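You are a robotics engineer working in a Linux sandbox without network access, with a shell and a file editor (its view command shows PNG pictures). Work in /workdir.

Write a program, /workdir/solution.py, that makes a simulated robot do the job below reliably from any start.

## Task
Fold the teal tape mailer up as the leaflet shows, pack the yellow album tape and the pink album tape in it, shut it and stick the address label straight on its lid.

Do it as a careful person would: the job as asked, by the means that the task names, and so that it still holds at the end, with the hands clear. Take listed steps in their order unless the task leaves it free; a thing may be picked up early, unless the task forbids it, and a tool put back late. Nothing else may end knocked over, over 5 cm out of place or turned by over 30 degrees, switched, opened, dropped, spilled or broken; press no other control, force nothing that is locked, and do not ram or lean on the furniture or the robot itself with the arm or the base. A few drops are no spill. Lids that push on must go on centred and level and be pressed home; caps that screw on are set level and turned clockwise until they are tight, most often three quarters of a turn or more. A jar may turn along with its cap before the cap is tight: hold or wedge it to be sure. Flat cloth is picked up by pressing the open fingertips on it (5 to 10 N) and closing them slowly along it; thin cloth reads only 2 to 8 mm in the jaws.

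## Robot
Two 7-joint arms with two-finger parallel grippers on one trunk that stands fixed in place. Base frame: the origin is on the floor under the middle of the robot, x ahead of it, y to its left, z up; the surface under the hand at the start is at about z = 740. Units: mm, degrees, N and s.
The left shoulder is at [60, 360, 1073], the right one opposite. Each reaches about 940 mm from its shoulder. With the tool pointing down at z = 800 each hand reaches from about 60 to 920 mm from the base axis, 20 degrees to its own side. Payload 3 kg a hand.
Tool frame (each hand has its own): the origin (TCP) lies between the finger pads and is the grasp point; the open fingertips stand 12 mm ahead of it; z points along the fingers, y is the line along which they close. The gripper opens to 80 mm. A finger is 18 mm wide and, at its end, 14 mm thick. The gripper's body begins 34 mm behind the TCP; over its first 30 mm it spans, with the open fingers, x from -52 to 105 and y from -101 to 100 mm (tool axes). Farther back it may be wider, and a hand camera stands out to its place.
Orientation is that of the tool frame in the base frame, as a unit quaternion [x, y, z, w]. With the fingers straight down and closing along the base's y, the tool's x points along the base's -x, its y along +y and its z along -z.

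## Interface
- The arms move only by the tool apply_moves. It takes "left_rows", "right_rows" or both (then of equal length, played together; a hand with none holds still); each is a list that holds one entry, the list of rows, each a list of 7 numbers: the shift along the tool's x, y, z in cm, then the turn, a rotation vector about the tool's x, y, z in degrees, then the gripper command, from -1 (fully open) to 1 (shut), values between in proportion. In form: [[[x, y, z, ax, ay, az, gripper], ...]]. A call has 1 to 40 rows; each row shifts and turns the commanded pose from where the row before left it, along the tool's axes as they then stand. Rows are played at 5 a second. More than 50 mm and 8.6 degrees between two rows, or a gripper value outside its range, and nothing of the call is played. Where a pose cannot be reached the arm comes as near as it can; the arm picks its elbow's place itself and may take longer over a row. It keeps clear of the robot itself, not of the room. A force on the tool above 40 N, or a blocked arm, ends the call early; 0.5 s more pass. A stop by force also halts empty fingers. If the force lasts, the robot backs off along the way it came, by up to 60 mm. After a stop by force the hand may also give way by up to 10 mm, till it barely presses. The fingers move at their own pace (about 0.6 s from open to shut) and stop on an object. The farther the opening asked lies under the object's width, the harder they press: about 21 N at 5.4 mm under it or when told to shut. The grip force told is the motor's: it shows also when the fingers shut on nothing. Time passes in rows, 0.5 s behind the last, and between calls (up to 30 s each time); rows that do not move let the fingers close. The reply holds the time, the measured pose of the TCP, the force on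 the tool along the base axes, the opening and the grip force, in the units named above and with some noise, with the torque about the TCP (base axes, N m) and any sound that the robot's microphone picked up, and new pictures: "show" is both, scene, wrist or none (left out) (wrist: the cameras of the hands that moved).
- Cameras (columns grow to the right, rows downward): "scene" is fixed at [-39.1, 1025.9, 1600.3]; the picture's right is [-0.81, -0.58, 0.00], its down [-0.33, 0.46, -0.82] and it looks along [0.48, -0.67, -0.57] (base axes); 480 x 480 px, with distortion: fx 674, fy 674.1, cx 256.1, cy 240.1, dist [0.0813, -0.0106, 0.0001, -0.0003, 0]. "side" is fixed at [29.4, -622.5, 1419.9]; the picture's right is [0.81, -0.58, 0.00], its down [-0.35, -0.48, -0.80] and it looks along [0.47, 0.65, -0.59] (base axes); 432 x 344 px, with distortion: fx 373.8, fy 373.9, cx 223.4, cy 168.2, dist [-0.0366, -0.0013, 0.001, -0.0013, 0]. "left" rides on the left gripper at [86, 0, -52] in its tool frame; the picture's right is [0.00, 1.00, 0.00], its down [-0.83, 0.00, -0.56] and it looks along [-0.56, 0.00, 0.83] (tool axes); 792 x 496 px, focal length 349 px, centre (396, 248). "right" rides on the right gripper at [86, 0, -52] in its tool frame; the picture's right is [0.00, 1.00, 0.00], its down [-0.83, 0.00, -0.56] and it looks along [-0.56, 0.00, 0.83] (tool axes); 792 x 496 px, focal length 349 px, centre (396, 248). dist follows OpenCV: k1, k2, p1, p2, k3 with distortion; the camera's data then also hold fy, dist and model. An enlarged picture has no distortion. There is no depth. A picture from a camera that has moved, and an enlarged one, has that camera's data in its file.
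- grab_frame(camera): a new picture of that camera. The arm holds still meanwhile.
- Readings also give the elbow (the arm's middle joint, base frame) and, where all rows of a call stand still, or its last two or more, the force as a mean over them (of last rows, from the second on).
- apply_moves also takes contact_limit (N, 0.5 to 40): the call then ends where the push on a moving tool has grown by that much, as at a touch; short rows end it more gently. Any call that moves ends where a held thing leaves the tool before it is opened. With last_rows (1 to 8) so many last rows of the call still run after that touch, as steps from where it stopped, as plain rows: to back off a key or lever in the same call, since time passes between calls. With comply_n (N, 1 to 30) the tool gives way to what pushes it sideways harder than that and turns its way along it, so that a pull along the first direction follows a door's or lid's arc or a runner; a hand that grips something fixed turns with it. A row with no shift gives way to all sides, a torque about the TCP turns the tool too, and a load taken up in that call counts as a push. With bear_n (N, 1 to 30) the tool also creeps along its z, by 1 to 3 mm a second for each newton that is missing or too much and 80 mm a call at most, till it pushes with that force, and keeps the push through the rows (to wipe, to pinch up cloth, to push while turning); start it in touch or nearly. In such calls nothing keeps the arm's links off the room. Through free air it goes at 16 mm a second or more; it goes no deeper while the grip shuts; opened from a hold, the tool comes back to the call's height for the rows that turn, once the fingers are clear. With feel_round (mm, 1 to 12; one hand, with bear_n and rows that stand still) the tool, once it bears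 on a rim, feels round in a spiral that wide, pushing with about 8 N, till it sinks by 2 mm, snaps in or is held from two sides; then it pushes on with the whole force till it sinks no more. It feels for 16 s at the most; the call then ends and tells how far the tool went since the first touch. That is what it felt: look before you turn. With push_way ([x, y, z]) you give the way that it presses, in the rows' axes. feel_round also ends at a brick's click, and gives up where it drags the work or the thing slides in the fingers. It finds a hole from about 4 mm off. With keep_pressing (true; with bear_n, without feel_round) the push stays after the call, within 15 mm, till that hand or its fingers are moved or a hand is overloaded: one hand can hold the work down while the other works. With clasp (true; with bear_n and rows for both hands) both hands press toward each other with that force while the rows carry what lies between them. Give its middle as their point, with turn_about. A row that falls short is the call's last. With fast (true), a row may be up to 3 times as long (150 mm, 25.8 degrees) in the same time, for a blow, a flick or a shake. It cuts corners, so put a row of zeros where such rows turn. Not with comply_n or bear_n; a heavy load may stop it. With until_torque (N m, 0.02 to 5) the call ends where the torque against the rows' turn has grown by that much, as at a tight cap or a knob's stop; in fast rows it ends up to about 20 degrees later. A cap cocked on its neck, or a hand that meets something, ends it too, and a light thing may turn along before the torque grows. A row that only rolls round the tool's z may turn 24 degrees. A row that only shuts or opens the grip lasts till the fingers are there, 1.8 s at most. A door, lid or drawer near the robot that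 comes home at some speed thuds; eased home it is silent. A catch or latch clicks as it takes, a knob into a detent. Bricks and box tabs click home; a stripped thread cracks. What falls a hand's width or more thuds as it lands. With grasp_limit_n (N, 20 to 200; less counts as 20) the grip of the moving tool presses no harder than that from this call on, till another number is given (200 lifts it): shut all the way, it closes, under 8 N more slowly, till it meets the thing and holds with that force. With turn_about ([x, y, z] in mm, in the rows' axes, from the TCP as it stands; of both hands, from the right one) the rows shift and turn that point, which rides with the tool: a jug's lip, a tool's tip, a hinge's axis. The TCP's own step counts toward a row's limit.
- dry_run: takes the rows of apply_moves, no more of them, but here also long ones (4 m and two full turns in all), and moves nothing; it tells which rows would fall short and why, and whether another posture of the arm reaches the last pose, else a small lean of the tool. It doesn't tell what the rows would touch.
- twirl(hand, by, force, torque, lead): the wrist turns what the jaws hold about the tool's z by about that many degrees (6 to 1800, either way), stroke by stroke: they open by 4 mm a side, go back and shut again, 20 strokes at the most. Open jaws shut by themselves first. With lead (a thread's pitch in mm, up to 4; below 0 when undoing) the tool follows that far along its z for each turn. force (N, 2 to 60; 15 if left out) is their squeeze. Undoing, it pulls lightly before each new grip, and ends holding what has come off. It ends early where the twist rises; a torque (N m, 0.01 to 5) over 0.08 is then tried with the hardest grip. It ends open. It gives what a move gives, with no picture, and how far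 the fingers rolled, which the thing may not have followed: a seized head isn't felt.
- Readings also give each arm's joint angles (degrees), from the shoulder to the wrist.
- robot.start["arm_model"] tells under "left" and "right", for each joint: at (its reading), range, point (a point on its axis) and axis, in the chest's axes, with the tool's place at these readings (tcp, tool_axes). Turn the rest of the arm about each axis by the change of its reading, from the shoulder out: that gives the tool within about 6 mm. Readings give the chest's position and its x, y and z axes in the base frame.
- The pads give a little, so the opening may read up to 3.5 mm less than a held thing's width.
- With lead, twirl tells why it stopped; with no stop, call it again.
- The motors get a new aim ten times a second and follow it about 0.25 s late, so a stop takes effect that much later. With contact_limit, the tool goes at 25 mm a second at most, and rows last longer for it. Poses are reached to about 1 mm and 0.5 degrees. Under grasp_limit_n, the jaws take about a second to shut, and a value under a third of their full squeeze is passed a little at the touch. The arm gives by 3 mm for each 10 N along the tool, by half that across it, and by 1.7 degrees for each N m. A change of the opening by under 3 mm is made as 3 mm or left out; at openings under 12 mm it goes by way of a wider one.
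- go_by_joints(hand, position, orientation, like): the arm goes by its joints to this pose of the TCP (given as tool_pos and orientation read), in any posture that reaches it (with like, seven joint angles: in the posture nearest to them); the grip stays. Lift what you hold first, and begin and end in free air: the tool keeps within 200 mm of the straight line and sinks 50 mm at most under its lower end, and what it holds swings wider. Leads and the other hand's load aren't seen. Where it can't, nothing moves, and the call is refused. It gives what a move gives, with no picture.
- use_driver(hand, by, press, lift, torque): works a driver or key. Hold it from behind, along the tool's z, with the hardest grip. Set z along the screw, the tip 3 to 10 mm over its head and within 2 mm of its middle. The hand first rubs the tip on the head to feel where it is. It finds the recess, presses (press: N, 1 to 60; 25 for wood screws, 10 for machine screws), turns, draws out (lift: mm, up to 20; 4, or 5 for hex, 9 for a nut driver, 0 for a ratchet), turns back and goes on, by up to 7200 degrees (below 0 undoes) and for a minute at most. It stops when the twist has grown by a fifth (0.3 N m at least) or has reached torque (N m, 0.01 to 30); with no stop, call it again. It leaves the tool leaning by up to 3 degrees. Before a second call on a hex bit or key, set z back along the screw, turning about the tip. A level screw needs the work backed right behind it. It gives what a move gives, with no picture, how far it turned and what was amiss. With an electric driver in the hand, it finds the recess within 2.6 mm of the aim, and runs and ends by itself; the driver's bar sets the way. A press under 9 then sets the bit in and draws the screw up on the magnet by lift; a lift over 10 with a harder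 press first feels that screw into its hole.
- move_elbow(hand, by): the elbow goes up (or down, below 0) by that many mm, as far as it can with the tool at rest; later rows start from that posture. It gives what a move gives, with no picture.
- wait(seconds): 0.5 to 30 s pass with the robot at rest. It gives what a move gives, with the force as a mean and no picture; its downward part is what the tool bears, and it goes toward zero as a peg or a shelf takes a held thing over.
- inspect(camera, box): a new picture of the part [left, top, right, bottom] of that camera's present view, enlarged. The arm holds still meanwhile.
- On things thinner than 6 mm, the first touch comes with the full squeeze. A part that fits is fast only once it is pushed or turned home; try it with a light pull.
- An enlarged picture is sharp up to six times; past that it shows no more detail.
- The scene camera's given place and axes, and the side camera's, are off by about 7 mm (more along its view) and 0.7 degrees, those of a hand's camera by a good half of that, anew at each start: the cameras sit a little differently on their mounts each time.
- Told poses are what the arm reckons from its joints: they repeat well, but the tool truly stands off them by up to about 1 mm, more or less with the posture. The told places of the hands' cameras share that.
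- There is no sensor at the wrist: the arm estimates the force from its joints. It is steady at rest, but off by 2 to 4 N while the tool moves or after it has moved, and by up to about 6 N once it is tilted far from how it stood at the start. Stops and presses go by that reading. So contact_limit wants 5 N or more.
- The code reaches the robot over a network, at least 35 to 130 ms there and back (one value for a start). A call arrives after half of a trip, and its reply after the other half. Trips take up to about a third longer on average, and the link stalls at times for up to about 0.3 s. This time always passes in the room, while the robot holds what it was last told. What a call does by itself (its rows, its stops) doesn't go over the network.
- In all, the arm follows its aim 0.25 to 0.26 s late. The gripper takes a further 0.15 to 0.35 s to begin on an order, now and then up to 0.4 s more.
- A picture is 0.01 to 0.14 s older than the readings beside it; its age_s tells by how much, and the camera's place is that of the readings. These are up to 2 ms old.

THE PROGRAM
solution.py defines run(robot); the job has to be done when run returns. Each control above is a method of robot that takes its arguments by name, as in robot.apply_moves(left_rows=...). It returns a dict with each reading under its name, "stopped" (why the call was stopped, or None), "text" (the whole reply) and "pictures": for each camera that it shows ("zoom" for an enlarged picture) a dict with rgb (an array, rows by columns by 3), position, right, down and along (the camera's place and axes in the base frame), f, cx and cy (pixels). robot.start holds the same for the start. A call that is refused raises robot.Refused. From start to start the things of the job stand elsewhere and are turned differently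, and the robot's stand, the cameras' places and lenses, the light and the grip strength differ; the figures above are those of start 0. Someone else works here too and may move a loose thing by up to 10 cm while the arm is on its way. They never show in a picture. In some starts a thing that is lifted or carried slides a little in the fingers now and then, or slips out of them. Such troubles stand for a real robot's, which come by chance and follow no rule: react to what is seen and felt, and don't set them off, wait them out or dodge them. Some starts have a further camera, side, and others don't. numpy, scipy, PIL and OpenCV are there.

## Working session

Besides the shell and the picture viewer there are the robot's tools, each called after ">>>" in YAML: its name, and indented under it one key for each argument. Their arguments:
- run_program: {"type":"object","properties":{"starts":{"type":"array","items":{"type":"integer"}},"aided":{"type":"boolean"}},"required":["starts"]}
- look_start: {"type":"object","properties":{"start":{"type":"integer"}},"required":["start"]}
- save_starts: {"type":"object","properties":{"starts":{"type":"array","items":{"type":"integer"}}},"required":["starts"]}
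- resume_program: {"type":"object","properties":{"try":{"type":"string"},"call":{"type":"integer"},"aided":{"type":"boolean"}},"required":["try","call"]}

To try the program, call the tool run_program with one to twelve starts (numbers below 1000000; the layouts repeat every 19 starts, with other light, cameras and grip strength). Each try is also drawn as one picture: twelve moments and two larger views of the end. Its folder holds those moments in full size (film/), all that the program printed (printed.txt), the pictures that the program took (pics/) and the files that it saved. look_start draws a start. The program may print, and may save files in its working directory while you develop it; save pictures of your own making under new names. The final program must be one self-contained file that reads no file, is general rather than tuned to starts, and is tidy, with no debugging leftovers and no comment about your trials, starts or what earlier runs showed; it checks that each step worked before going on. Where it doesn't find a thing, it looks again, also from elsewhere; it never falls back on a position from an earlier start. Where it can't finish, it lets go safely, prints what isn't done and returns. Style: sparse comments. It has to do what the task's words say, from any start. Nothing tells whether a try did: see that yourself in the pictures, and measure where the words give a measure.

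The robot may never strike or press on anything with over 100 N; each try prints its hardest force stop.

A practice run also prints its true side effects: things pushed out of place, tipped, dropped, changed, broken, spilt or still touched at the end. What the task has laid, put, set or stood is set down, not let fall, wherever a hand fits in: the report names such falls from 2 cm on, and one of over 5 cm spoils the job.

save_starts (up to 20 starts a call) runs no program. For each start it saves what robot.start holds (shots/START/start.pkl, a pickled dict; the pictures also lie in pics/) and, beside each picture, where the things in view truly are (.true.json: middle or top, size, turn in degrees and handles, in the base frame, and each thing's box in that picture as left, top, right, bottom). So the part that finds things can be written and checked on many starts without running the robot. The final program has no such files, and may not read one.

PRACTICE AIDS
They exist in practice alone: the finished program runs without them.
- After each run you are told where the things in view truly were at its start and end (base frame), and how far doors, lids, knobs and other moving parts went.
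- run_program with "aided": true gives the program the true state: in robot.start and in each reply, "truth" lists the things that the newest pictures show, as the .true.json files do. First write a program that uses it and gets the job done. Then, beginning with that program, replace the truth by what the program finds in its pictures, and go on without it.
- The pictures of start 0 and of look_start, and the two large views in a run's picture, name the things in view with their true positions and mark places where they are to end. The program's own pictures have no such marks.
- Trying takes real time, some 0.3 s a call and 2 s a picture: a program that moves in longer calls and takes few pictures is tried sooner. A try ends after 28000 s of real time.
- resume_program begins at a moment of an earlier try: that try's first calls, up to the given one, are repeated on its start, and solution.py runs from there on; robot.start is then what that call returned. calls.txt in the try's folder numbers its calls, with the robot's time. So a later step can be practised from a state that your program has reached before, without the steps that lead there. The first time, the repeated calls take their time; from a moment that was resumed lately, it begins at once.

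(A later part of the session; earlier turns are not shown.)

>>> run_program:
  starts: [67,68,72,76,78,80,82,83,85,88,89,94]
  aided: true

```text
start 67: the program ran to its end; ended at 315 s after 136 calls; force stops 0; side effects: none; picture: runs/086_start67/film.png
truly, at the start (base frame, mm): teal tape mailer middle [535.0, -75.0, 741.0], turned -73.0 degrees; yellow album tape middle [633.0, -379.0, 783.0], turned 94.0 degrees; teal tape mailer inside top [539.0, -74.0, 743.0], turned -73.0 degrees; pink album tape middle [563.0, -385.0, 783.0], turned 94.0 degrees; address label middle [546.0, 353.0, 815.0], turned -122.0 degrees; teal tape mailer left wall top middle [491.0, 71.0, 741.0], turned to 0.0 degrees (shut 90.0, open 0.0); teal tape mailer left outer wall middle [501.0, 39.0, 741.0], turned to -0.0 degrees (shut 90.0, open 0.0); teal tape mailer left inner wall middle [482.0, 103.0, 741.0], turned to 0.0 degrees (shut 90.0, open 0.0); teal tape mailer left front ear middle [422.0, 5.0, 741.0], turned to -0.0 degrees (shut 90.0, open 0.0); teal tape mailer left back ear middle [586.0, 55.0, 741.0], turned to 0.0 degrees (shut 90.0, open 0.0); teal tape mailer front wall middle [452.0, -100.0, 741.0], turned to 0.0 degrees (shut 90.0, open 0.0); tape holder middle [598.0, -382.0, 751.0], turned 94.0 degrees; teal tape mailer back wall middle [619.0, -50.0, 741.0], turned to -0.0 degrees (shut 90.0, open 0.0); teal tape mailer left lid wing middle [672.0, 70.0, 741.0], turned to 0.0 degrees (shut 90.0, open 0.0); teal tape mailer right inner wall middle [589.0, -254.0, 741.0], turned to 0.0 degrees (shut 90.0, open 0.0); teal tape mailer right wall top middle [580.0, -222.0, 741.0], turned to 0.0 degrees (shut 90.0, open 0.0)
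truly, at the end (base frame, mm): teal tape mailer middle [473.0, -7.0, 741.0], turned -90.0 degrees; yellow album tape middle [488.0, -8.0, 751.0], turned 89.0 degrees; teal tape mailer inside top [477.0, -7.0, 743.0], turned -90.0 degrees; pink album tape middle [563.0, -385.0, 783.0], turned 94.0 degrees; address label middle [546.0, 353.0, 815.0], turned -122.0 degrees; teal tape mailer left lid wing middle [535.0, 93.0, 858.0], turned to -0.9 degrees (shut 90.0, open 0.0); teal tape mailer tuck flap middle [541.0, -6.0, 939.0], turned to 1.0 degrees (shut 90.0, open 0.0); teal tape mailer left wall top middle [473.0, 79.0, 803.0], turned to 83.4 degrees (shut 90.0, open 0.0); teal tape mailer right lid wing middle [533.0, -106.0, 858.0], turned to 4.4 degrees (shut 90.0, open 0.0); teal tape mailer lid middle [535.0, -6.0, 857.0], turned to -3.9 degrees (shut 90.0, open 0.0); teal tape mailer left front ear middle [441.0, 78.0, 771.0], turned to 89.5 degrees (shut 90.0, open 0.0); teal tape mailer left outer wall middle [473.0, 82.0, 772.0], turned to 89.6 degrees (shut 90.0, open 0.0); teal tape mailer left inner wall middle [473.0, 75.0, 773.0], turned to 95.9 degrees (shut 90.0, open 0.0); teal tape mailer right wall top middle [473.0, -92.0, 803.0], turned to 80.4 degrees (shut 90.0, open 0.0); teal tape mailer left back ear middle [505.0, 79.0, 771.0], turned to 89.5 degrees (shut 90.0, open 0.0); teal tape mailer right front ear middle [442.0, -92.0, 771.0], turned to 89.5 degrees (shut 90.0, open 0.0)
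truly, parts that move: teal tape mailer left wall top turns from 90 (shut) to 0 (open) degrees: 0 at the start, 0 to 99 on the way, 83.4 at the end; teal tape mailer left outer wall turns from 90 (shut) to 0 (open) degrees: -0 at the start, -0.1 to 90.4 on the way, 89.6 at the end; teal tape mailer left inner wall turns from 90 (shut) to 0 (open) degrees: 0 at the start, 0 to 115.8 on the way, 95.9 at the end; teal tape mailer left front ear turns from 90 (shut) to 0 (open) degrees: -0 at the start, -3.5 to 151.1 on the way, 89.5 at the end; teal tape mailer left back ear turns from 90 (shut) to 0 (open) degrees: 0 at the start, 0 to 130.3 on the way, 89.5 at the end; teal tape mailer front wall turns from 90 (shut) to 0 (open) degrees: 0 at the start, -30.9 to 92.4 on the way, 90.2 at the end; teal tape mailer back wall turns from 90 (shut) to 0 (open) degrees: -0 at the start, -0 to 136 on the way, 89.4 at the end; teal tape mailer left lid wing turns from 90 (shut) to 0 (open) degrees: 0 at the start, -6.8 to 1.3 on the way, -0.9 at the end
Trying again: the tapes have been moved.
Trying again: the tapes have been moved.
FAILED the tapes have been moved
fail t307 L(-77,196,325.1) F(-2,-0,-3) w80.0 R(97,-362,150.1) F(-1,-0,-1) w45.0 box(0,-1,1) y-0 t0 lwt=83 rlw=4 ~Y(15,-2,11)y89t0

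start 68: the program ran to its end; ended at 320 s after 141 calls; force stops 1, the hardest at 40 N; side effects: none; picture: runs/086_start68/film.png
truly, at the start (base frame, mm): teal tape mailer middle [433.0, 53.0, 741.0], turned -90.0 degrees; yellow album tape middle [542.0, -268.0, 783.0], turned 139.0 degrees; teal tape mailer inside top [437.0, 53.0, 743.0], turned -90.0 degrees; pink album tape middle [496.0, -321.0, 783.0], turned 139.0 degrees; address label middle [489.0, 433.0, 815.0], turned -112.0 degrees; pickup leaflet middle [726.0, -320.0, 873.0], turned 90.0 degrees; teal tape mailer left back ear middle [519.0, 162.0, 741.0], turned to 0.0 degrees (shut 90.0, open 0.0); teal tape mailer left wall top middle [434.0, 206.0, 741.0], turned to 0.0 degrees (shut 90.0, open 0.0); teal tape mailer left outer wall middle [434.0, 172.0, 741.0], turned to -0.0 degrees (shut 90.0, open 0.0); teal tape mailer left inner wall middle [434.0, 239.0, 741.0], turned to 0.0 degrees (shut 90.0, open 0.0); teal tape mailer left lid wing middle [607.0, 152.0, 741.0], turned to 0.0 degrees (shut 90.0, open 0.0); teal tape mailer back wall middle [520.0, 53.0, 741.0], turned to -0.0 degrees (shut 90.0, open 0.0); teal tape mailer left front ear middle [348.0, 163.0, 741.0], turned to -0.0 degrees (shut 90.0, open 0.0); tape holder middle [519.0, -294.0, 751.0], turned 139.0 degrees; power tube middle [535.0, -457.0, 794.0], turned -90.0 degrees; teal tape mailer lid middle [606.0, 52.0, 741.0], turned to -0.0 degrees (shut 90.0, open 0.0)
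truly, at the end (base frame, mm): teal tape mailer middle [440.0, 90.0, 741.0], turned -90.0 degrees; yellow album tape middle [442.0, 91.0, 751.0], turned 91.0 degrees; teal tape mailer inside top [444.0, 90.0, 743.0], turned -90.0 degrees; pink album tape middle [496.0, -321.0, 783.0], turned 139.0 degrees; address label middle [489.0, 433.0, 815.0], turned -112.0 degrees; teal tape mailer left lid wing middle [504.0, 189.0, 858.0], turned to -0.9 degrees (shut 90.0, open 0.0); teal tape mailer tuck flap middle [514.0, 90.0, 938.0], turned to 1.1 degrees (shut 90.0, open 0.0); teal tape mailer left wall top middle [440.0, 175.0, 802.0], turned to 92.2 degrees (shut 90.0, open 0.0); teal tape mailer right lid wing middle [502.0, -9.0, 858.0], turned to 6.2 degrees (shut 90.0, open 0.0); teal tape mailer lid middle [504.0, 90.0, 857.0], turned to -6.4 degrees (shut 90.0, open 0.0); teal tape mailer left outer wall middle [440.0, 178.0, 772.0], turned to 89.6 degrees (shut 90.0, open 0.0); teal tape mailer left front ear middle [408.0, 175.0, 771.0], turned to 89.5 degrees (shut 90.0, open 0.0); teal tape mailer left inner wall middle [440.0, 171.0, 772.0], turned to 87.2 degrees (shut 90.0, open 0.0); teal tape mailer left back ear middle [472.0, 175.0, 771.0], turned to 89.5 degrees (shut 90.0, open 0.0); teal tape mailer right wall top middle [441.0, 5.0, 803.0], turned to 80.3 degrees (shut 90.0, open 0.0); label feeder middle [524.0, 418.0, 777.0], turned -112.0 degrees
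truly, parts that move: teal tape mailer left back ear turns from 90 (shut) to 0 (open) degrees: 0 at the start, 0 to 131.8 on the way, 89.5 at the end; teal tape mailer left wall top turns from 90 (shut) to 0 (open) degrees: 0 at the start, 0 to 99.1 on the way, 92.2 at the end; teal tape mailer left outer wall turns from 90 (shut) to 0 (open) degrees: -0 at the start, -0.1 to 90.5 on the way, 89.6 at the end; teal tape mailer left inner wall turns from 90 (shut) to 0 (open) degrees: 0 at the start, 0 to 116.1 on the way, 87.2 at the end; teal tape mailer left lid wing turns from 90 (shut) to 0 (open) degrees: 0 at the start, -6.3 to 0.3 on the way, -0.9 at the end; teal tape mailer back wall turns from 90 (shut) to 0 (open) degrees: -0 at the start, -0 to 136.3 on the way, 89.3 at the end; teal tape mailer left front ear turns from 90 (shut) to 0 (open) degrees: -0 at the start, -1.4 to 154.9 on the way, 89.5 at the end; teal tape mailer lid turns from 90 (shut) to 0 (open) degrees: -0 at the start, -6.4 to 8.6 on the way, -6.4 at the end
Trying again: the tapes have been moved.
Trying again: the tapes have been moved.
FAILED the tapes have been moved
fail t311 L(-46,197,324.5) F(0,-1,0) w79.9 R(32,-412,150.3) F(-1,-0,0) w44.9 box(-2,0,1) y-0 t0 ~Y(-0,1,11)y91t0

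start 72: the program ran to its end; ended at 134 s after 55 calls; force stops 1, the hardest at 40 N; side effects: tape mailer front is still touched; picture: runs/086_start72/film.png
truly, at the start (base frame, mm): teal tape mailer middle [386.0, -57.0, 741.0], turned -97.0 degrees; yellow album tape middle [417.0, -445.0, 783.0], turned 135.0 degrees; teal tape mailer inside top [390.0, -57.0, 743.0], turned -97.0 degrees; pink album tape middle [367.0, -494.0, 783.0], turned 135.0 degrees; address label middle [274.0, 281.0, 815.0], turned -69.0 degrees; teal tape mailer left lid wing middle [570.0, 21.0, 741.0], turned to 0.0 degrees (shut 90.0, open 0.0); teal tape mailer left back ear middle [485.0, 42.0, 741.0], turned to 0.0 degrees (shut 90.0, open 0.0); teal tape mailer lid middle [558.0, -78.0, 741.0], turned to -0.0 degrees (shut 90.0, open 0.0); teal tape mailer tuck flap middle [639.0, -88.0, 741.0], turned to -0.0 degrees (shut 90.0, open 0.0); blue pole magnet middle [765.0, 28.0, 759.0], turned 90.0 degrees; blue pole magnet middle [765.0, 55.0, 759.0], turned 90.0 degrees; red pole magnet middle [765.0, 1.0, 759.0], turned 90.0 degrees; red pole magnet middle [765.0, 82.0, 759.0], turned 90.0 degrees; mailer leaflet middle [595.0, 274.0, 873.0], turned -88.0 degrees; blue pole magnet middle [765.0, 109.0, 759.0], turned 90.0 degrees; teal tape mailer back wall middle [473.0, -67.0, 741.0], turned to -0.0 degrees (shut 90.0, open 0.0)
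truly, at the end (base frame, mm): teal tape mailer middle [440.0, -97.0, 758.0], turned -91.0 degrees; yellow album tape middle [417.0, -445.0, 783.0], turned 135.0 degrees; teal tape mailer inside top [444.0, -97.0, 758.0], turned -91.0 degrees; pink album tape middle [367.0, -494.0, 783.0], turned 135.0 degrees; address label middle [274.0, 281.0, 815.0], turned -69.0 degrees; teal tape mailer left front ear middle [377.0, 14.0, 800.0], turned to -0.0 degrees (shut 90.0, open 0.0); teal tape mailer front wall middle [374.0, -96.0, 801.0], turned to 51.1 degrees (shut 90.0, open 0.0); teal tape mailer right front ear middle [395.0, -185.0, 810.0], turned to 80.9 degrees (shut 90.0, open 0.0); teal tape mailer left outer wall middle [443.0, 22.0, 758.0], turned to 0.2 degrees (shut 90.0, open 0.0); teal tape mailer left wall top middle [444.0, 56.0, 758.0], turned to -0.0 degrees (shut 90.0, open 0.0); teal tape mailer left back ear middle [493.0, -7.0, 780.0], turned to 74.3 degrees (shut 90.0, open 0.0); teal tape mailer right outer wall middle [437.0, -216.0, 758.0], turned to 0.6 degrees (shut 90.0, open 0.0); teal tape mailer right wall top middle [436.0, -250.0, 758.0], turned to -0.0 degrees (shut 90.0, open 0.0); teal tape mailer right back ear middle [489.0, -190.0, 779.0], turned to 74.7 degrees (shut 90.0, open 0.0); teal tape mailer right inner wall middle [436.0, -283.0, 759.0], turned to -0.0 degrees (shut 90.0, open 0.0); teal tape mailer left inner wall middle [444.0, 89.0, 758.0], turned to -0.0 degrees (shut 90.0, open 0.0)
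truly, parts that move: teal tape mailer left lid wing turns from 90 (shut) to 0 (open) degrees: 0 at the start, 0 to 1.1 on the way, 1.1 at the end; teal tape mailer left back ear turns from 90 (shut) to 0 (open) degrees: 0 at the start, 0 to 133.3 on the way, 74.3 at the end; teal tape mailer lid turns from 90 (shut) to 0 (open) degrees: -0 at the start, -2.6 to 4.1 on the way, -0 at the end; teal tape mailer tuck flap turns from 90 (shut) to 0 (open) degrees: -0 at the start, -0 to 1 on the way, 1 at the end; teal tape mailer back wall turns from 90 (shut) to 0 (open) degrees: -0 at the start, -0 to 136.5 on the way, 71.5 at the end; teal tape mailer right inner wall turns from 90 (shut) to 0 (open) degrees: 0 at the start, 0 to 0 on the way, -0 at the end; teal tape mailer right wall top turns from 90 (shut) to 0 (open) degrees: 0 at the start, 0 to 0 on the way, -0 at the end; teal tape mailer right outer wall turns from 90 (shut) to 0 (open) degrees: -0 at the start, -1.4 to 0.6 on the way, 0.6 at the end
FAILED a hand did not get to its place
fail t132 L(-54,69,46.1) F(-1,2,-0) w2.8 R(-7,-129,116.9) F(0,0,0) w0.0 box(2,0,14) y0 t12 fw=75 lbe=74 rbe=75 rfe=81

start 76: the program ran to its end; ended at 488 s after 202 calls; force stops 0; side effects: none; picture: runs/086_start76/film.png
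truly, at the start (base frame, mm): teal tape mailer middle [568.0, 45.0, 741.0], turned -91.0 degrees; yellow album tape middle [468.0, -349.0, 783.0], turned -136.0 degrees; teal tape mailer inside top [572.0, 45.0, 743.0], turned -91.0 degrees; pink album tape middle [516.0, -400.0, 783.0], turned -136.0 degrees; address label middle [470.0, 382.0, 815.0], turned -85.0 degrees; pickup leaflet middle [776.0, -370.0, 873.0], turned 90.0 degrees; power tube middle [585.0, -507.0, 794.0], turned -90.0 degrees; tape holder middle [492.0, -375.0, 751.0], turned -136.0 degrees; preamp tube middle [520.0, -507.0, 780.0], turned -90.0 degrees; teal tape mailer left outer wall middle [571.0, 164.0, 741.0], turned to -0.0 degrees (shut 90.0, open 0.0); teal tape mailer left wall top middle [572.0, 198.0, 741.0], turned to 0.0 degrees (shut 90.0, open 0.0); teal tape mailer left back ear middle [657.0, 153.0, 741.0], turned to 0.0 degrees (shut 90.0, open 0.0); teal tape mailer left inner wall middle [573.0, 231.0, 741.0], turned to 0.0 degrees (shut 90.0, open 0.0); teal tape mailer left front ear middle [485.0, 156.0, 741.0], turned to -0.0 degrees (shut 90.0, open 0.0); rectifier tube middle [585.0, -565.0, 788.0], turned -90.0 degrees; teal tape mailer right inner wall middle [564.0, -141.0, 741.0], turned to 0.0 degrees (shut 90.0, open 0.0)
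truly, at the end (base frame, mm): teal tape mailer middle [439.0, 4.0, 741.0], turned -90.0 degrees; yellow album tape middle [444.0, 3.0, 751.0], turned -87.0 degrees; teal tape mailer inside top [443.0, 4.0, 743.0], turned -90.0 degrees; pink album tape middle [450.0, 5.0, 768.0], turned -91.0 degrees; address label middle [439.0, -15.0, 802.0], turned -90.0 degrees; teal tape mailer left wall top middle [439.0, 89.0, 803.0], turned to 82.5 degrees (shut 90.0, open 0.0); teal tape mailer right wall top middle [439.0, -81.0, 803.0], turned to 80.6 degrees (shut 90.0, open 0.0); teal tape mailer left outer wall middle [438.0, 93.0, 772.0], turned to 89.6 degrees (shut 90.0, open 0.0); teal tape mailer left front ear middle [407.0, 89.0, 771.0], turned to 89.5 degrees (shut 90.0, open 0.0); teal tape mailer left lid wing middle [439.0, 78.0, 778.0], turned to 97.1 degrees (shut 90.0, open 0.0); teal tape mailer left inner wall middle [439.0, 86.0, 773.0], turned to 96.7 degrees (shut 90.0, open 0.0); teal tape mailer right outer wall middle [439.0, -84.0, 772.0], turned to 89.6 degrees (shut 90.0, open 0.0); teal tape mailer right front ear middle [407.0, -81.0, 771.0], turned to 89.5 degrees (shut 90.0, open 0.0); teal tape mailer right lid wing middle [440.0, -70.0, 778.0], turned to 97.0 degrees (shut 90.0, open 0.0); teal tape mailer right inner wall middle [439.0, -77.0, 774.0], turned to 98.7 degrees (shut 90.0, open 0.0); teal tape mailer left back ear middle [470.0, 89.0, 770.0], turned to 89.5 degrees (shut 90.0, open 0.0)
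truly, parts that move: teal tape mailer left outer wall turns from 90 (shut) to 0 (open) degrees: -0 at the start, -0.1 to 90.4 on the way, 89.6 at the end; teal tape mailer left wall top turns from 90 (shut) to 0 (open) degrees: 0 at the start, 0 to 99.1 on the way, 82.5 at the end; teal tape mailer left back ear turns from 90 (shut) to 0 (open) degrees: 0 at the start, 0 to 130.9 on the way, 89.5 at the end; teal tape mailer left inner wall turns from 90 (shut) to 0 (open) degrees: 0 at the start, 0 to 111.3 on the way, 96.7 at the end; teal tape mailer left front ear turns from 90 (shut) to 0 (open) degrees: -0 at the start, -1 to 151.3 on the way, 89.5 at the end; teal tape mailer right inner wall turns from 90 (shut) to 0 (open) degrees: 0 at the start, 0 to 119.7 on the way, 98.7 at the end; teal tape mailer right front ear turns from 90 (shut) to 0 (open) degrees: -0 at the start, -0 to 142.5 on the way, 89.5 at the end; teal tape mailer front wall turns from 90 (shut) to 0 (open) degrees: 0 at the start, -31.6 to 92.4 on the way, 89.4 at the end
end t487 box(1,-1,1) y-0 t0 liw=97 llw=97 lwt=82 riw=99 rlw=97 rwt=81 ~A(1,-20,62)y-90t2 ~P(12,0,28)y-91t180 ~Y(6,-2,11)y-87t180

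start 78: the program ran to its end; ended at 474 s after 202 calls; force stops 0; side effects: none; picture: runs/086_start78/film.png
truly, at the start (base frame, mm): teal tape mailer middle [467.0, -25.0, 741.0], turned -100.0 degrees; yellow album tape middle [525.0, -407.0, 783.0], turned 100.0 degrees; teal tape mailer inside top [471.0, -25.0, 743.0], turned -100.0 degrees; pink album tape middle [456.0, -419.0, 783.0], turned 100.0 degrees; address label middle [462.0, 330.0, 815.0], turned -60.0 degrees; mailer leaflet middle [711.0, 331.0, 873.0], turned -90.0 degrees; teal tape mailer left back ear middle [570.0, 69.0, 741.0], turned to 0.0 degrees (shut 90.0, open 0.0); teal tape mailer left inner wall middle [498.0, 159.0, 741.0], turned to 0.0 degrees (shut 90.0, open 0.0); teal tape mailer left lid wing middle [654.0, 44.0, 741.0], turned to 0.0 degrees (shut 90.0, open 0.0); teal tape mailer left wall top middle [493.0, 126.0, 741.0], turned to 0.0 degrees (shut 90.0, open 0.0); pickup leaflet middle [726.0, -420.0, 873.0], turned 90.0 degrees; teal tape mailer left outer wall middle [487.0, 93.0, 741.0], turned to -0.0 degrees (shut 90.0, open 0.0); tape holder middle [490.0, -413.0, 751.0], turned 100.0 degrees; label feeder middle [495.0, 349.0, 777.0], turned -60.0 degrees; teal tape mailer right inner wall middle [435.0, -208.0, 741.0], turned to 0.0 degrees (shut 90.0, open 0.0); teal tape mailer right back ear middle [532.0, -148.0, 741.0], turned to 0.0 degrees (shut 90.0, open 0.0)
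truly, at the end (base frame, mm): teal tape mailer middle [439.0, -45.0, 741.0], turned -90.0 degrees; yellow album tape middle [442.0, -45.0, 751.0], turned 89.0 degrees; teal tape mailer inside top [443.0, -45.0, 743.0], turned -90.0 degrees; pink album tape middle [434.0, -41.0, 768.0], turned 89.0 degrees; address label middle [439.0, -63.0, 802.0], turned -90.0 degrees; teal tape mailer right wall top middle [439.0, -131.0, 803.0], turned to 79.5 degrees (shut 90.0, open 0.0); teal tape mailer left wall top middle [439.0, 40.0, 803.0], turned to 81.3 degrees (shut 90.0, open 0.0); teal tape mailer right outer wall middle [439.0, -134.0, 772.0], turned to 89.6 degrees (shut 90.0, open 0.0); teal tape mailer right front ear middle [408.0, -131.0, 771.0], turned to 89.5 degrees (shut 90.0, open 0.0); teal tape mailer left outer wall middle [439.0, 43.0, 772.0], turned to 89.6 degrees (shut 90.0, open 0.0); teal tape mailer left front ear middle [407.0, 40.0, 771.0], turned to 89.5 degrees (shut 90.0, open 0.0); teal tape mailer right lid wing middle [440.0, -120.0, 778.0], turned to 97.6 degrees (shut 90.0, open 0.0); teal tape mailer right inner wall middle [439.0, -127.0, 774.0], turned to 99.7 degrees (shut 90.0, open 0.0); teal tape mailer left lid wing middle [440.0, 29.0, 778.0], turned to 97.0 degrees (shut 90.0, open 0.0); teal tape mailer left inner wall middle [439.0, 36.0, 774.0], turned to 97.9 degrees (shut 90.0, open 0.0); teal tape mailer right back ear middle [470.0, -130.0, 770.0], turned to 89.5 degrees (shut 90.0, open 0.0)
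truly, parts that move: teal tape mailer left back ear turns from 90 (shut) to 0 (open) degrees: 0 at the start, 0 to 127.4 on the way, 89.5 at the end; teal tape mailer left inner wall turns from 90 (shut) to 0 (open) degrees: 0 at the start, 0 to 116.4 on the way, 97.9 at the end; teal tape mailer left lid wing turns from 90 (shut) to 0 (open) degrees: 0 at the start, -6.9 to 167.8 on the way, 97 at the end; teal tape mailer left wall top turns from 90 (shut) to 0 (open) degrees: 0 at the start, 0 to 99 on the way, 81.3 at the end; teal tape mailer left outer wall turns from 90 (shut) to 0 (open) degrees: -0 at the start, -0.1 to 90.4 on the way, 89.6 at the end; teal tape mailer right inner wall turns from 90 (shut) to 0 (open) degrees: 0 at the start, 0 to 120 on the way, 99.7 at the end; teal tape mailer right back ear turns from 90 (shut) to 0 (open) degrees: 0 at the start, -0.2 to 135.7 on the way, 89.5 at the end; teal tape mailer right wall top turns from 90 (shut) to 0 (open) degrees: 0 at the start, 0 to 80.9 on the way, 79.5 at the end
end t474 box(0,-1,1) y-0 t0 liw=98 llw=97 lwt=81 riw=100 rlw=98 rwt=80 ~A(0,-19,62)y-90t2 ~P(-5,3,28)y89t0 ~Y(3,-1,11)y89t0

start 80: the program ran to its end; ended at 482 s after 203 calls; force stops 0; side effects: none; picture: runs/086_start80/film.png
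truly, at the start (base frame, mm): teal tape mailer middle [496.0, -76.0, 741.0], turned -85.0 degrees; yellow album tape middle [464.0, -345.0, 783.0], turned 172.0 degrees; teal tape mailer inside top [500.0, -75.0, 743.0], turned -85.0 degrees; pink album tape middle [454.0, -415.0, 783.0], turned 172.0 degrees; address label middle [415.0, 279.0, 815.0], turned -87.0 degrees; power tube middle [535.0, -557.0, 794.0], turned -90.0 degrees; preamp tube middle [470.0, -557.0, 780.0], turned -90.0 degrees; teal tape mailer left outer wall middle [486.0, 43.0, 741.0], turned to -0.0 degrees (shut 90.0, open 0.0); tape holder middle [459.0, -380.0, 751.0], turned 172.0 degrees; teal tape mailer left wall top middle [483.0, 77.0, 741.0], turned to 0.0 degrees (shut 90.0, open 0.0); teal tape mailer left inner wall middle [480.0, 110.0, 741.0], turned to 0.0 degrees (shut 90.0, open 0.0); rectifier tube middle [535.0, -615.0, 788.0], turned -90.0 degrees; preamp tube middle [470.0, -615.0, 780.0], turned -90.0 degrees; teal tape mailer left front ear middle [401.0, 27.0, 741.0], turned to -0.0 degrees (shut 90.0, open 0.0); teal tape mailer left back ear middle [572.0, 41.0, 741.0], turned to 0.0 degrees (shut 90.0, open 0.0); pickup leaflet middle [726.0, -420.0, 873.0], turned 90.0 degrees
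truly, at the end (base frame, mm): teal tape mailer middle [437.0, -45.0, 741.0], turned -90.0 degrees; yellow album tape middle [443.0, -44.0, 751.0], turned -91.0 degrees; teal tape mailer inside top [441.0, -45.0, 743.0], turned -90.0 degrees; pink album tape middle [447.0, -42.0, 768.0], turned -92.0 degrees; address label middle [437.0, -61.0, 802.0], turned -90.0 degrees; teal tape mailer right wall top middle [437.0, -130.0, 803.0], turned to 80.1 degrees (shut 90.0, open 0.0); teal tape mailer left wall top middle [437.0, 41.0, 803.0], turned to 82.0 degrees (shut 90.0, open 0.0); label feeder middle [453.0, 281.0, 777.0], turned -87.0 degrees; teal tape mailer right outer wall middle [437.0, -133.0, 772.0], turned to 89.6 degrees (shut 90.0, open 0.0); teal tape mailer left outer wall middle [437.0, 44.0, 772.0], turned to 89.6 degrees (shut 90.0, open 0.0); teal tape mailer right front ear middle [405.0, -130.0, 771.0], turned to 89.5 degrees (shut 90.0, open 0.0); teal tape mailer left front ear middle [405.0, 41.0, 771.0], turned to 89.5 degrees (shut 90.0, open 0.0); teal tape mailer left lid wing middle [438.0, 30.0, 778.0], turned to 97.3 degrees (shut 90.0, open 0.0); teal tape mailer right lid wing middle [438.0, -118.0, 778.0], turned to 98.6 degrees (shut 90.0, open 0.0); teal tape mailer right inner wall middle [437.0, -126.0, 774.0], turned to 99.1 degrees (shut 90.0, open 0.0); teal tape mailer left inner wall middle [437.0, 37.0, 773.0], turned to 97.2 degrees (shut 90.0, open 0.0)
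truly, parts that move: teal tape mailer left outer wall turns from 90 (shut) to 0 (open) degrees: -0 at the start, -0 to 90.4 on the way, 89.6 at the end; teal tape mailer left wall top turns from 90 (shut) to 0 (open) degrees: 0 at the start, 0 to 99 on the way, 82 at the end; teal tape mailer left inner wall turns from 90 (shut) to 0 (open) degrees: 0 at the start, 0 to 116.4 on the way, 97.2 at the end; teal tape mailer left front ear turns from 90 (shut) to 0 (open) degrees: -0 at the start, -0 to 150.5 on the way, 89.5 at the end; teal tape mailer left back ear turns from 90 (shut) to 0 (open) degrees: 0 at the start, 0 to 129.8 on the way, 89.5 at the end; teal tape mailer right front ear turns from 90 (shut) to 0 (open) degrees: -0 at the start, -0 to 144.8 on the way, 89.5 at the end; teal tape mailer right wall top turns from 90 (shut) to 0 (open) degrees: 0 at the start, 0 to 80.9 on the way, 80.1 at the end; teal tape mailer right outer wall turns from 90 (shut) to 0 (open) degrees: -0 at the start, -1 to 101.3 on the way, 89.6 at the end
end t482 box(2,-1,1) y0 t0 liw=97 llw=97 lwt=82 riw=99 rlw=99 rwt=80 ~A(2,-17,62)y-90t3 ~P(12,2,28)y-92t180 ~Y(8,0,11)y-91t180

start 82: the program ran to its end; ended at 315 s after 137 calls; force stops 0; side effects: none; picture: runs/086_start82/film.png
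truly, at the start (base frame, mm): teal tape mailer middle [533.0, 39.0, 741.0], turned -119.0 degrees; yellow album tape middle [592.0, -276.0, 783.0], turned 160.0 degrees; teal tape mailer inside top [536.0, 37.0, 743.0], turned -119.0 degrees; pink album tape middle [568.0, -341.0, 783.0], turned 160.0 degrees; address label middle [482.0, 345.0, 815.0], turned -93.0 degrees; teal tape mailer right inner wall middle [442.0, -124.0, 741.0], turned to 0.0 degrees (shut 90.0, open 0.0); teal tape mailer right wall top middle [458.0, -95.0, 741.0], turned to 0.0 degrees (shut 90.0, open 0.0); teal tape mailer right back ear middle [554.0, -99.0, 741.0], turned to 0.0 degrees (shut 90.0, open 0.0); teal tape mailer right outer wall middle [475.0, -65.0, 741.0], turned to -0.0 degrees (shut 90.0, open 0.0); tape holder middle [580.0, -308.0, 751.0], turned 160.0 degrees; teal tape mailer right lid wing middle [635.0, -133.0, 741.0], turned to 0.0 degrees (shut 90.0, open 0.0); teal tape mailer right front ear middle [404.0, -16.0, 741.0], turned to -0.0 degrees (shut 90.0, open 0.0); label feeder middle [520.0, 343.0, 777.0], turned -93.0 degrees; teal tape mailer back wall middle [609.0, -4.0, 741.0], turned to -0.0 degrees (shut 90.0, open 0.0); teal tape mailer left front ear middle [512.0, 176.0, 741.0], turned to -0.0 degrees (shut 90.0, open 0.0); teal tape mailer lid middle [683.0, -46.0, 741.0], turned to -0.0 degrees (shut 90.0, open 0.0)
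truly, at the end (base frame, mm): 
truly, parts that move: teal tape mailer right inner wall turns from 90 (shut) to 0 (open) degrees: 0 at the start, 0 to 118 on the way, 97.6 at the end; teal tape mailer right wall top turns from 90 (shut) to 0 (open) degrees: 0 at the start, 0 to 81.8 on the way, 81.6 at the end; teal tape mailer right back ear turns from 90 (shut) to 0 (open) degrees: 0 at the start, -0.1 to 128.4 on the way, 89.5 at the end; teal tape mailer right outer wall turns from 90 (shut) to 0 (open) degrees: -0 at the start, -1 to 99.6 on the way, 89.6 at the end; teal tape mailer right lid wing turns from 90 (shut) to 0 (open) degrees: 0 at the start, 0 to 1.4 on the way, 0.7 at the end; teal tape mailer right front ear turns from 90 (shut) to 0 (open) degrees: -0 at the start, -0 to 144.1 on the way, 89.5 at the end; teal tape mailer back wall turns from 90 (shut) to 0 (open) degrees: -0 at the start, -0 to 136.2 on the way, 89.3 at the end; teal tape mailer left front ear turns from 90 (shut) to 0 (open) degrees: -0 at the start, -1.5 to 150.9 on the way, 89.5 at the end
Trying again: the tapes have been moved.
Trying again: the tapes have been moved.
FAILED the tapes have been moved
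fail t306 L(-46,195,325.2) F(2,0,0) w80.0 R(90,-388,150.3) F(2,0,1) w44.5 box(-1,0,2) y-0 t1 liw=96 lwt=84 riw=98 rwt=82 ~Y(20,-1,37)y-90t124

start 83: the program ran to its end; ended at 484 s after 201 calls; force stops 0; side effects: none; picture: runs/086_start83/film.png
truly, at the start (base frame, mm): teal tape mailer middle [540.0, -81.0, 741.0], turned -89.0 degrees; yellow album tape middle [592.0, -388.0, 783.0], turned 167.0 degrees; teal tape mailer inside top [544.0, -81.0, 743.0], turned -89.0 degrees; pink album tape middle [576.0, -456.0, 783.0], turned 167.0 degrees; address label middle [498.0, 280.0, 815.0], turned -104.0 degrees; tape holder middle [584.0, -422.0, 751.0], turned 167.0 degrees; teal tape mailer right inner wall middle [544.0, -267.0, 741.0], turned to 0.0 degrees (shut 90.0, open 0.0); preamp tube middle [570.0, -607.0, 780.0], turned -90.0 degrees; teal tape mailer right wall top middle [543.0, -234.0, 741.0], turned to 0.0 degrees (shut 90.0, open 0.0); teal tape mailer left inner wall middle [536.0, 105.0, 741.0], turned to 0.0 degrees (shut 90.0, open 0.0); label feeder middle [535.0, 271.0, 777.0], turned -104.0 degrees; teal tape mailer left wall top middle [537.0, 72.0, 741.0], turned to 0.0 degrees (shut 90.0, open 0.0); power tube middle [635.0, -607.0, 794.0], turned -90.0 degrees; teal tape mailer left outer wall middle [537.0, 38.0, 741.0], turned to -0.0 degrees (shut 90.0, open 0.0); teal tape mailer right outer wall middle [543.0, -200.0, 741.0], turned to -0.0 degrees (shut 90.0, open 0.0); teal tape mailer right front ear middle [457.0, -193.0, 741.0], turned to -0.0 degrees (shut 90.0, open 0.0)
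truly, at the end (base frame, mm): teal tape mailer middle [475.0, -41.0, 741.0], turned -90.0 degrees; yellow album tape middle [462.0, -43.0, 751.0], turned -91.0 degrees; teal tape mailer inside top [479.0, -41.0, 743.0], turned -90.0 degrees; pink album tape middle [493.0, -43.0, 768.0], turned -90.0 degrees; address label middle [478.0, -60.0, 802.0], turned -90.0 degrees; teal tape mailer left wall top middle [475.0, 44.0, 803.0], turned to 81.1 degrees (shut 90.0, open 0.0); teal tape mailer left front ear middle [443.0, 44.0, 771.0], turned to 89.5 degrees (shut 90.0, open 0.0); teal tape mailer left lid wing middle [476.0, 32.0, 778.0], turned to 99.2 degrees (shut 90.0, open 0.0); teal tape mailer left outer wall middle [475.0, 47.0, 772.0], turned to 89.6 degrees (shut 90.0, open 0.0); teal tape mailer left inner wall middle [475.0, 40.0, 774.0], turned to 98.1 degrees (shut 90.0, open 0.0); teal tape mailer left back ear middle [506.0, 44.0, 770.0], turned to 89.5 degrees (shut 90.0, open 0.0); teal tape mailer lid middle [476.0, -41.0, 800.0], turned to 91.5 degrees (shut 90.0, open 0.0); teal tape mailer right wall top middle [475.0, -127.0, 803.0], turned to 84.2 degrees (shut 90.0, open 0.0); teal tape mailer front wall middle [418.0, -42.0, 772.0], turned to 89.4 degrees (shut 90.0, open 0.0); label feeder middle [535.0, 271.0, 777.0], turned -104.0 degrees; teal tape mailer tuck flap middle [421.0, -42.0, 771.0], turned to 88.1 degrees (shut 90.0, open 0.0)
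truly, parts that move: teal tape mailer right inner wall turns from 90 (shut) to 0 (open) degrees: 0 at the start, 0 to 117 on the way, 95 at the end; teal tape mailer right wall top turns from 90 (shut) to 0 (open) degrees: 0 at the start, 0 to 99.1 on the way, 84.2 at the end; teal tape mailer left inner wall turns from 90 (shut) to 0 (open) degrees: 0 at the start, 0 to 120.3 on the way, 98.1 at the end; teal tape mailer left wall top turns from 90 (shut) to 0 (open) degrees: 0 at the start, 0 to 81.4 on the way, 81.1 at the end; teal tape mailer left outer wall turns from 90 (shut) to 0 (open) degrees: -0 at the start, -0.8 to 100.8 on the way, 89.6 at the end; teal tape mailer right outer wall turns from 90 (shut) to 0 (open) degrees: -0 at the start, -0.1 to 90.4 on the way, 89.6 at the end; teal tape mailer right front ear turns from 90 (shut) to 0 (open) degrees: -0 at the start, -1.1 to 150.4 on the way, 89.5 at the end; teal tape mailer front wall turns from 90 (shut) to 0 (open) degrees: 0 at the start, -30.9 to 92.4 on the way, 89.4 at the end
end t483 box(-2,1,1) y-0 t0 lid=92 liw=98 llw=99 lwt=81 rwt=84 tuck=88 ~A(1,-18,62)y-90t2 ~P(16,-1,28)y-90t180 ~Y(-15,-1,11)y-91t180

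start 85: the program ran to its end; ended at 488 s after 202 calls; force stops 0; side effects: none; picture: runs/086_start85/film.png
truly, at the start (base frame, mm): teal tape mailer middle [352.0, -17.0, 741.0], turned -101.0 degrees; yellow album tape middle [461.0, -409.0, 783.0], turned 2.0 degrees; teal tape mailer inside top [355.0, -18.0, 743.0], turned -101.0 degrees; pink album tape middle [458.0, -339.0, 783.0], turned 2.0 degrees; address label middle [395.0, 273.0, 815.0], turned -90.0 degrees; mailer leaflet middle [635.0, 331.0, 873.0], turned -84.0 degrees; pickup leaflet middle [676.0, -420.0, 873.0], turned 90.0 degrees; teal tape mailer left lid wing middle [541.0, 46.0, 741.0], turned to 0.0 degrees (shut 90.0, open 0.0); label feeder middle [433.0, 273.0, 777.0], turned -90.0 degrees; teal tape mailer left back ear middle [457.0, 74.0, 741.0], turned to 0.0 degrees (shut 90.0, open 0.0); blue pole magnet middle [815.0, 159.0, 759.0], turned 90.0 degrees; red pole magnet middle [815.0, 132.0, 759.0], turned 90.0 degrees; blue pole magnet middle [815.0, 105.0, 759.0], turned 90.0 degrees; teal tape mailer left inner wall middle [388.0, 165.0, 741.0], turned to 0.0 degrees (shut 90.0, open 0.0); blue pole magnet middle [815.0, 78.0, 759.0], turned 90.0 degrees; teal tape mailer left wall top middle [382.0, 133.0, 741.0], turned to 0.0 degrees (shut 90.0, open 0.0)
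truly, at the end (base frame, mm): teal tape mailer middle [416.0, -44.0, 741.0], turned -89.0 degrees; teal tape mailer inside top [420.0, -44.0, 743.0], turned -89.0 degrees; address label middle [419.0, -63.0, 802.0], turned -89.0 degrees; teal tape mailer left wall top middle [415.0, 41.0, 803.0], turned to 84.7 degrees (shut 90.0, open 0.0); label feeder middle [433.0, 273.0, 777.0], turned -90.0 degrees; teal tape mailer right wall top middle [417.0, -129.0, 803.0], turned to 81.7 degrees (shut 90.0, open 0.0); teal tape mailer left outer wall middle [415.0, 45.0, 772.0], turned to 89.6 degrees (shut 90.0, open 0.0); teal tape mailer left lid wing middle [416.0, 31.0, 778.0], turned to 96.7 degrees (shut 90.0, open 0.0); teal tape mailer right outer wall middle [417.0, -132.0, 772.0], turned to 89.6 degrees (shut 90.0, open 0.0); teal tape mailer left inner wall middle [415.0, 38.0, 773.0], turned to 94.6 degrees (shut 90.0, open 0.0); teal tape mailer left front ear middle [383.0, 41.0, 771.0], turned to 89.5 degrees (shut 90.0, open 0.0); teal tape mailer right lid wing middle [418.0, -118.0, 778.0], turned to 98.3 degrees (shut 90.0, open 0.0); teal tape mailer right inner wall middle [417.0, -125.0, 773.0], turned to 97.6 degrees (shut 90.0, open 0.0); teal tape mailer left back ear middle [446.0, 42.0, 770.0], turned to 89.5 degrees (shut 90.0, open 0.0); teal tape mailer right back ear middle [448.0, -129.0, 770.0], turned to 89.5 degrees (shut 90.0, open 0.0); tape holder middle [460.0, -374.0, 751.0], turned 2.0 degrees
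truly, parts that move: teal tape mailer left lid wing turns from 90 (shut) to 0 (open) degrees: 0 at the start, -7.2 to 166.5 on the way, 96.7 at the end; teal tape mailer left back ear turns from 90 (shut) to 0 (open) degrees: 0 at the start, 0 to 126.7 on the way, 89.5 at the end; teal tape mailer left inner wall turns from 90 (shut) to 0 (open) degrees: 0 at the start, 0 to 109.8 on the way, 94.6 at the end; teal tape mailer left wall top turns from 90 (shut) to 0 (open) degrees: 0 at the start, 0 to 99 on the way, 84.7 at the end; teal tape mailer right inner wall turns from 90 (shut) to 0 (open) degrees: 0 at the start, 0 to 119.4 on the way, 97.6 at the end; teal tape mailer right back ear turns from 90 (shut) to 0 (open) degrees: 0 at the start, -0.1 to 133.2 on the way, 89.5 at the end; teal tape mailer right wall top turns from 90 (shut) to 0 (open) degrees: 0 at the start, 0 to 83 on the way, 81.7 at the end; teal tape mailer right outer wall turns from 90 (shut) to 0 (open) degrees: -0 at the start, -0.6 to 101.5 on the way, 89.6 at the end
end t487 box(0,-1,1) y0 t0 liw=95 llw=97 lwt=85 riw=98 rlw=98 rwt=82 ~A(3,-20,62)y-90t2 ~P(9,2,28)y88t0 ~Y(11,-0,11)y88t0

start 88: the program ran to its end; ended at 422 s after 184 calls; force stops 1, the hardest at 51 N; side effects: none; picture: runs/086_start88/film.png
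truly, at the start (base frame, mm): teal tape mailer middle [551.0, 123.0, 741.0], turned -100.0 degrees; yellow album tape middle [571.0, -224.0, 783.0], turned -109.0 degrees; teal tape mailer inside top [554.0, 123.0, 743.0], turned -100.0 degrees; pink album tape middle [637.0, -247.0, 783.0], turned -109.0 degrees; address label middle [545.0, 454.0, 815.0], turned -82.0 degrees; tape holder middle [604.0, -236.0, 751.0], turned -109.0 degrees; teal tape mailer right inner wall middle [518.0, -60.0, 741.0], turned to 0.0 degrees (shut 90.0, open 0.0); teal tape mailer right wall top middle [524.0, -27.0, 741.0], turned to 0.0 degrees (shut 90.0, open 0.0); teal tape mailer right back ear middle [615.0, 0.0, 741.0], turned to 0.0 degrees (shut 90.0, open 0.0); teal tape mailer right outer wall middle [530.0, 6.0, 741.0], turned to -0.0 degrees (shut 90.0, open 0.0); teal tape mailer right lid wing middle [703.0, -5.0, 741.0], turned to 0.0 degrees (shut 90.0, open 0.0); teal tape mailer left front ear middle [486.0, 247.0, 741.0], turned to -0.0 degrees (shut 90.0, open 0.0); teal tape mailer right front ear middle [447.0, 30.0, 741.0], turned to -0.0 degrees (shut 90.0, open 0.0); pickup leaflet middle [826.0, -270.0, 873.0], turned 90.0 degrees; teal tape mailer left wall top middle [577.0, 274.0, 741.0], turned to 0.0 degrees (shut 90.0, open 0.0); teal tape mailer left inner wall middle [583.0, 307.0, 741.0], turned to 0.0 degrees (shut 90.0, open 0.0)
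truly, at the end (base frame, mm): teal tape mailer middle [482.0, 70.0, 741.0], turned -88.0 degrees; yellow album tape middle [472.0, 69.0, 751.0], turned -89.0 degrees; teal tape mailer inside top [486.0, 70.0, 743.0], turned -88.0 degrees; pink album tape middle [499.0, 68.0, 768.0], turned -89.0 degrees; address label middle [545.0, 454.0, 815.0], turned -82.0 degrees; teal tape mailer tuck flap middle [422.0, 68.0, 863.0], turned to 44.5 degrees (shut 90.0, open 0.0); teal tape mailer right lid wing middle [481.0, -5.0, 817.0], turned to 96.0 degrees (shut 90.0, open 0.0); teal tape mailer right wall top middle [484.0, -15.0, 803.0], turned to 83.1 degrees (shut 90.0, open 0.0); teal tape mailer lid middle [493.0, 70.0, 835.0], turned to 53.0 degrees (shut 90.0, open 0.0); teal tape mailer right front ear middle [453.0, -16.0, 770.0], turned to 89.5 degrees (shut 90.0, open 0.0); teal tape mailer left lid wing middle [477.0, 143.0, 817.0], turned to 98.2 degrees (shut 90.0, open 0.0); teal tape mailer right outer wall middle [484.0, -19.0, 772.0], turned to 89.6 degrees (shut 90.0, open 0.0); teal tape mailer right inner wall middle [484.0, -12.0, 773.0], turned to 96.1 degrees (shut 90.0, open 0.0); teal tape mailer left wall top middle [480.0, 155.0, 803.0], turned to 83.3 degrees (shut 90.0, open 0.0); teal tape mailer left front ear middle [449.0, 154.0, 770.0], turned to 89.5 degrees (shut 90.0, open 0.0); teal tape mailer left outer wall middle [479.0, 158.0, 772.0], turned to 89.6 degrees (shut 90.0, open 0.0)
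truly, parts that move: teal tape mailer right inner wall turns from 90 (shut) to 0 (open) degrees: 0 at the start, 0 to 119.4 on the way, 96.1 at the end; teal tape mailer right wall top turns from 90 (shut) to 0 (open) degrees: 0 at the start, 0 to 83.4 on the way, 83.1 at the end; teal tape mailer right back ear turns from 90 (shut) to 0 (open) degrees: 0 at the start, -0.1 to 128.3 on the way, 89.5 at the end; teal tape mailer right outer wall turns from 90 (shut) to 0 (open) degrees: -0 at the start, -0.7 to 99.9 on the way, 89.6 at the end; teal tape mailer right lid wing turns from 90 (shut) to 0 (open) degrees: 0 at the start, -1.3 to 166.6 on the way, 96 at the end; teal tape mailer left front ear turns from 90 (shut) to 0 (open) degrees: -0 at the start, -0 to 150.1 on the way, 89.5 at the end; teal tape mailer right front ear turns from 90 (shut) to 0 (open) degrees: -0 at the start, -0 to 142.7 on the way, 89.5 at the end; teal tape mailer left wall top turns from 90 (shut) to 0 (open) degrees: 0 at the start, 0 to 99 on the way, 83.3 at the end
FAILED the mailer is not to be seen
fail t420 L(-83,274,325.0) F(-1,-0,0) w79.6 R(-83,-196,324.9) F(0,-0,0) w79.6 box(4,6,1) y2 t0 lid=53 llw=98 lwt=83 riw=96 rlw=96 rwt=83 tuck=44 ~P(21,4,28)y-89t180 ~Y(-6,5,11)y-89t180

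start 89: the program ran to its end; ended at 512 s after 240 calls; force stops 0; side effects: none; picture: runs/086_start89/film.png
truly, at the start (base frame, mm): teal tape mailer middle [436.0, 10.0, 741.0], turned -91.0 degrees; yellow album tape middle [579.0, -417.0, 783.0], turned 18.0 degrees; teal tape mailer inside top [440.0, 10.0, 743.0], turned -91.0 degrees; pink album tape middle [557.0, -350.0, 783.0], turned 18.0 degrees; address label middle [460.0, 348.0, 815.0], turned -95.0 degrees; teal tape mailer left back ear middle [523.0, 118.0, 741.0], turned to 0.0 degrees (shut 90.0, open 0.0); teal tape mailer left outer wall middle [438.0, 129.0, 741.0], turned to -0.0 degrees (shut 90.0, open 0.0); teal tape mailer back wall middle [523.0, 8.0, 741.0], turned to -0.0 degrees (shut 90.0, open 0.0); teal tape mailer left wall top middle [438.0, 162.0, 741.0], turned to 0.0 degrees (shut 90.0, open 0.0); teal tape mailer left inner wall middle [439.0, 196.0, 741.0], turned to 0.0 degrees (shut 90.0, open 0.0); teal tape mailer left front ear middle [352.0, 121.0, 741.0], turned to -0.0 degrees (shut 90.0, open 0.0); teal tape mailer left lid wing middle [611.0, 106.0, 741.0], turned to 0.0 degrees (shut 90.0, open 0.0); teal tape mailer right inner wall middle [433.0, -176.0, 741.0], turned to 0.0 degrees (shut 90.0, open 0.0); teal tape mailer front wall middle [349.0, 11.0, 741.0], turned to -0.0 degrees (shut 90.0, open 0.0); teal tape mailer lid middle [608.0, 7.0, 741.0], turned to -0.0 degrees (shut 90.0, open 0.0); teal tape mailer right wall top middle [433.0, -143.0, 741.0], turned to 0.0 degrees (shut 90.0, open 0.0)
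truly, at the end (base frame, mm): teal tape mailer middle [437.0, 3.0, 741.0], turned -90.0 degrees; yellow album tape middle [440.0, 4.0, 751.0], turned 90.0 degrees; teal tape mailer inside top [441.0, 3.0, 743.0], turned -90.0 degrees; address label middle [439.0, -14.0, 803.0], turned -90.0 degrees; teal tape mailer right wall top middle [437.0, -82.0, 803.0], turned to 84.2 degrees (shut 90.0, open 0.0); teal tape mailer left wall top middle [437.0, 89.0, 803.0], turned to 83.1 degrees (shut 90.0, open 0.0); label feeder middle [497.0, 344.0, 777.0], turned -95.0 degrees; teal tape mailer right outer wall middle [437.0, -85.0, 772.0], turned to 89.6 degrees (shut 90.0, open 0.0); teal tape mailer left outer wall middle [437.0, 92.0, 772.0], turned to 89.6 degrees (shut 90.0, open 0.0); teal tape mailer left front ear middle [405.0, 89.0, 771.0], turned to 89.5 degrees (shut 90.0, open 0.0); teal tape mailer right lid wing middle [438.0, -71.0, 778.0], turned to 96.3 degrees (shut 90.0, open 0.0); teal tape mailer left lid wing middle [438.0, 78.0, 778.0], turned to 96.7 degrees (shut 90.0, open 0.0); teal tape mailer right inner wall middle [437.0, -78.0, 773.0], turned to 95.1 degrees (shut 90.0, open 0.0); teal tape mailer left inner wall middle [437.0, 85.0, 773.0], turned to 96.2 degrees (shut 90.0, open 0.0); teal tape mailer right back ear middle [468.0, -82.0, 770.0], turned to 89.5 degrees (shut 90.0, open 0.0); teal tape mailer left back ear middle [468.0, 89.0, 770.0], turned to 89.5 degrees (shut 90.0, open 0.0)
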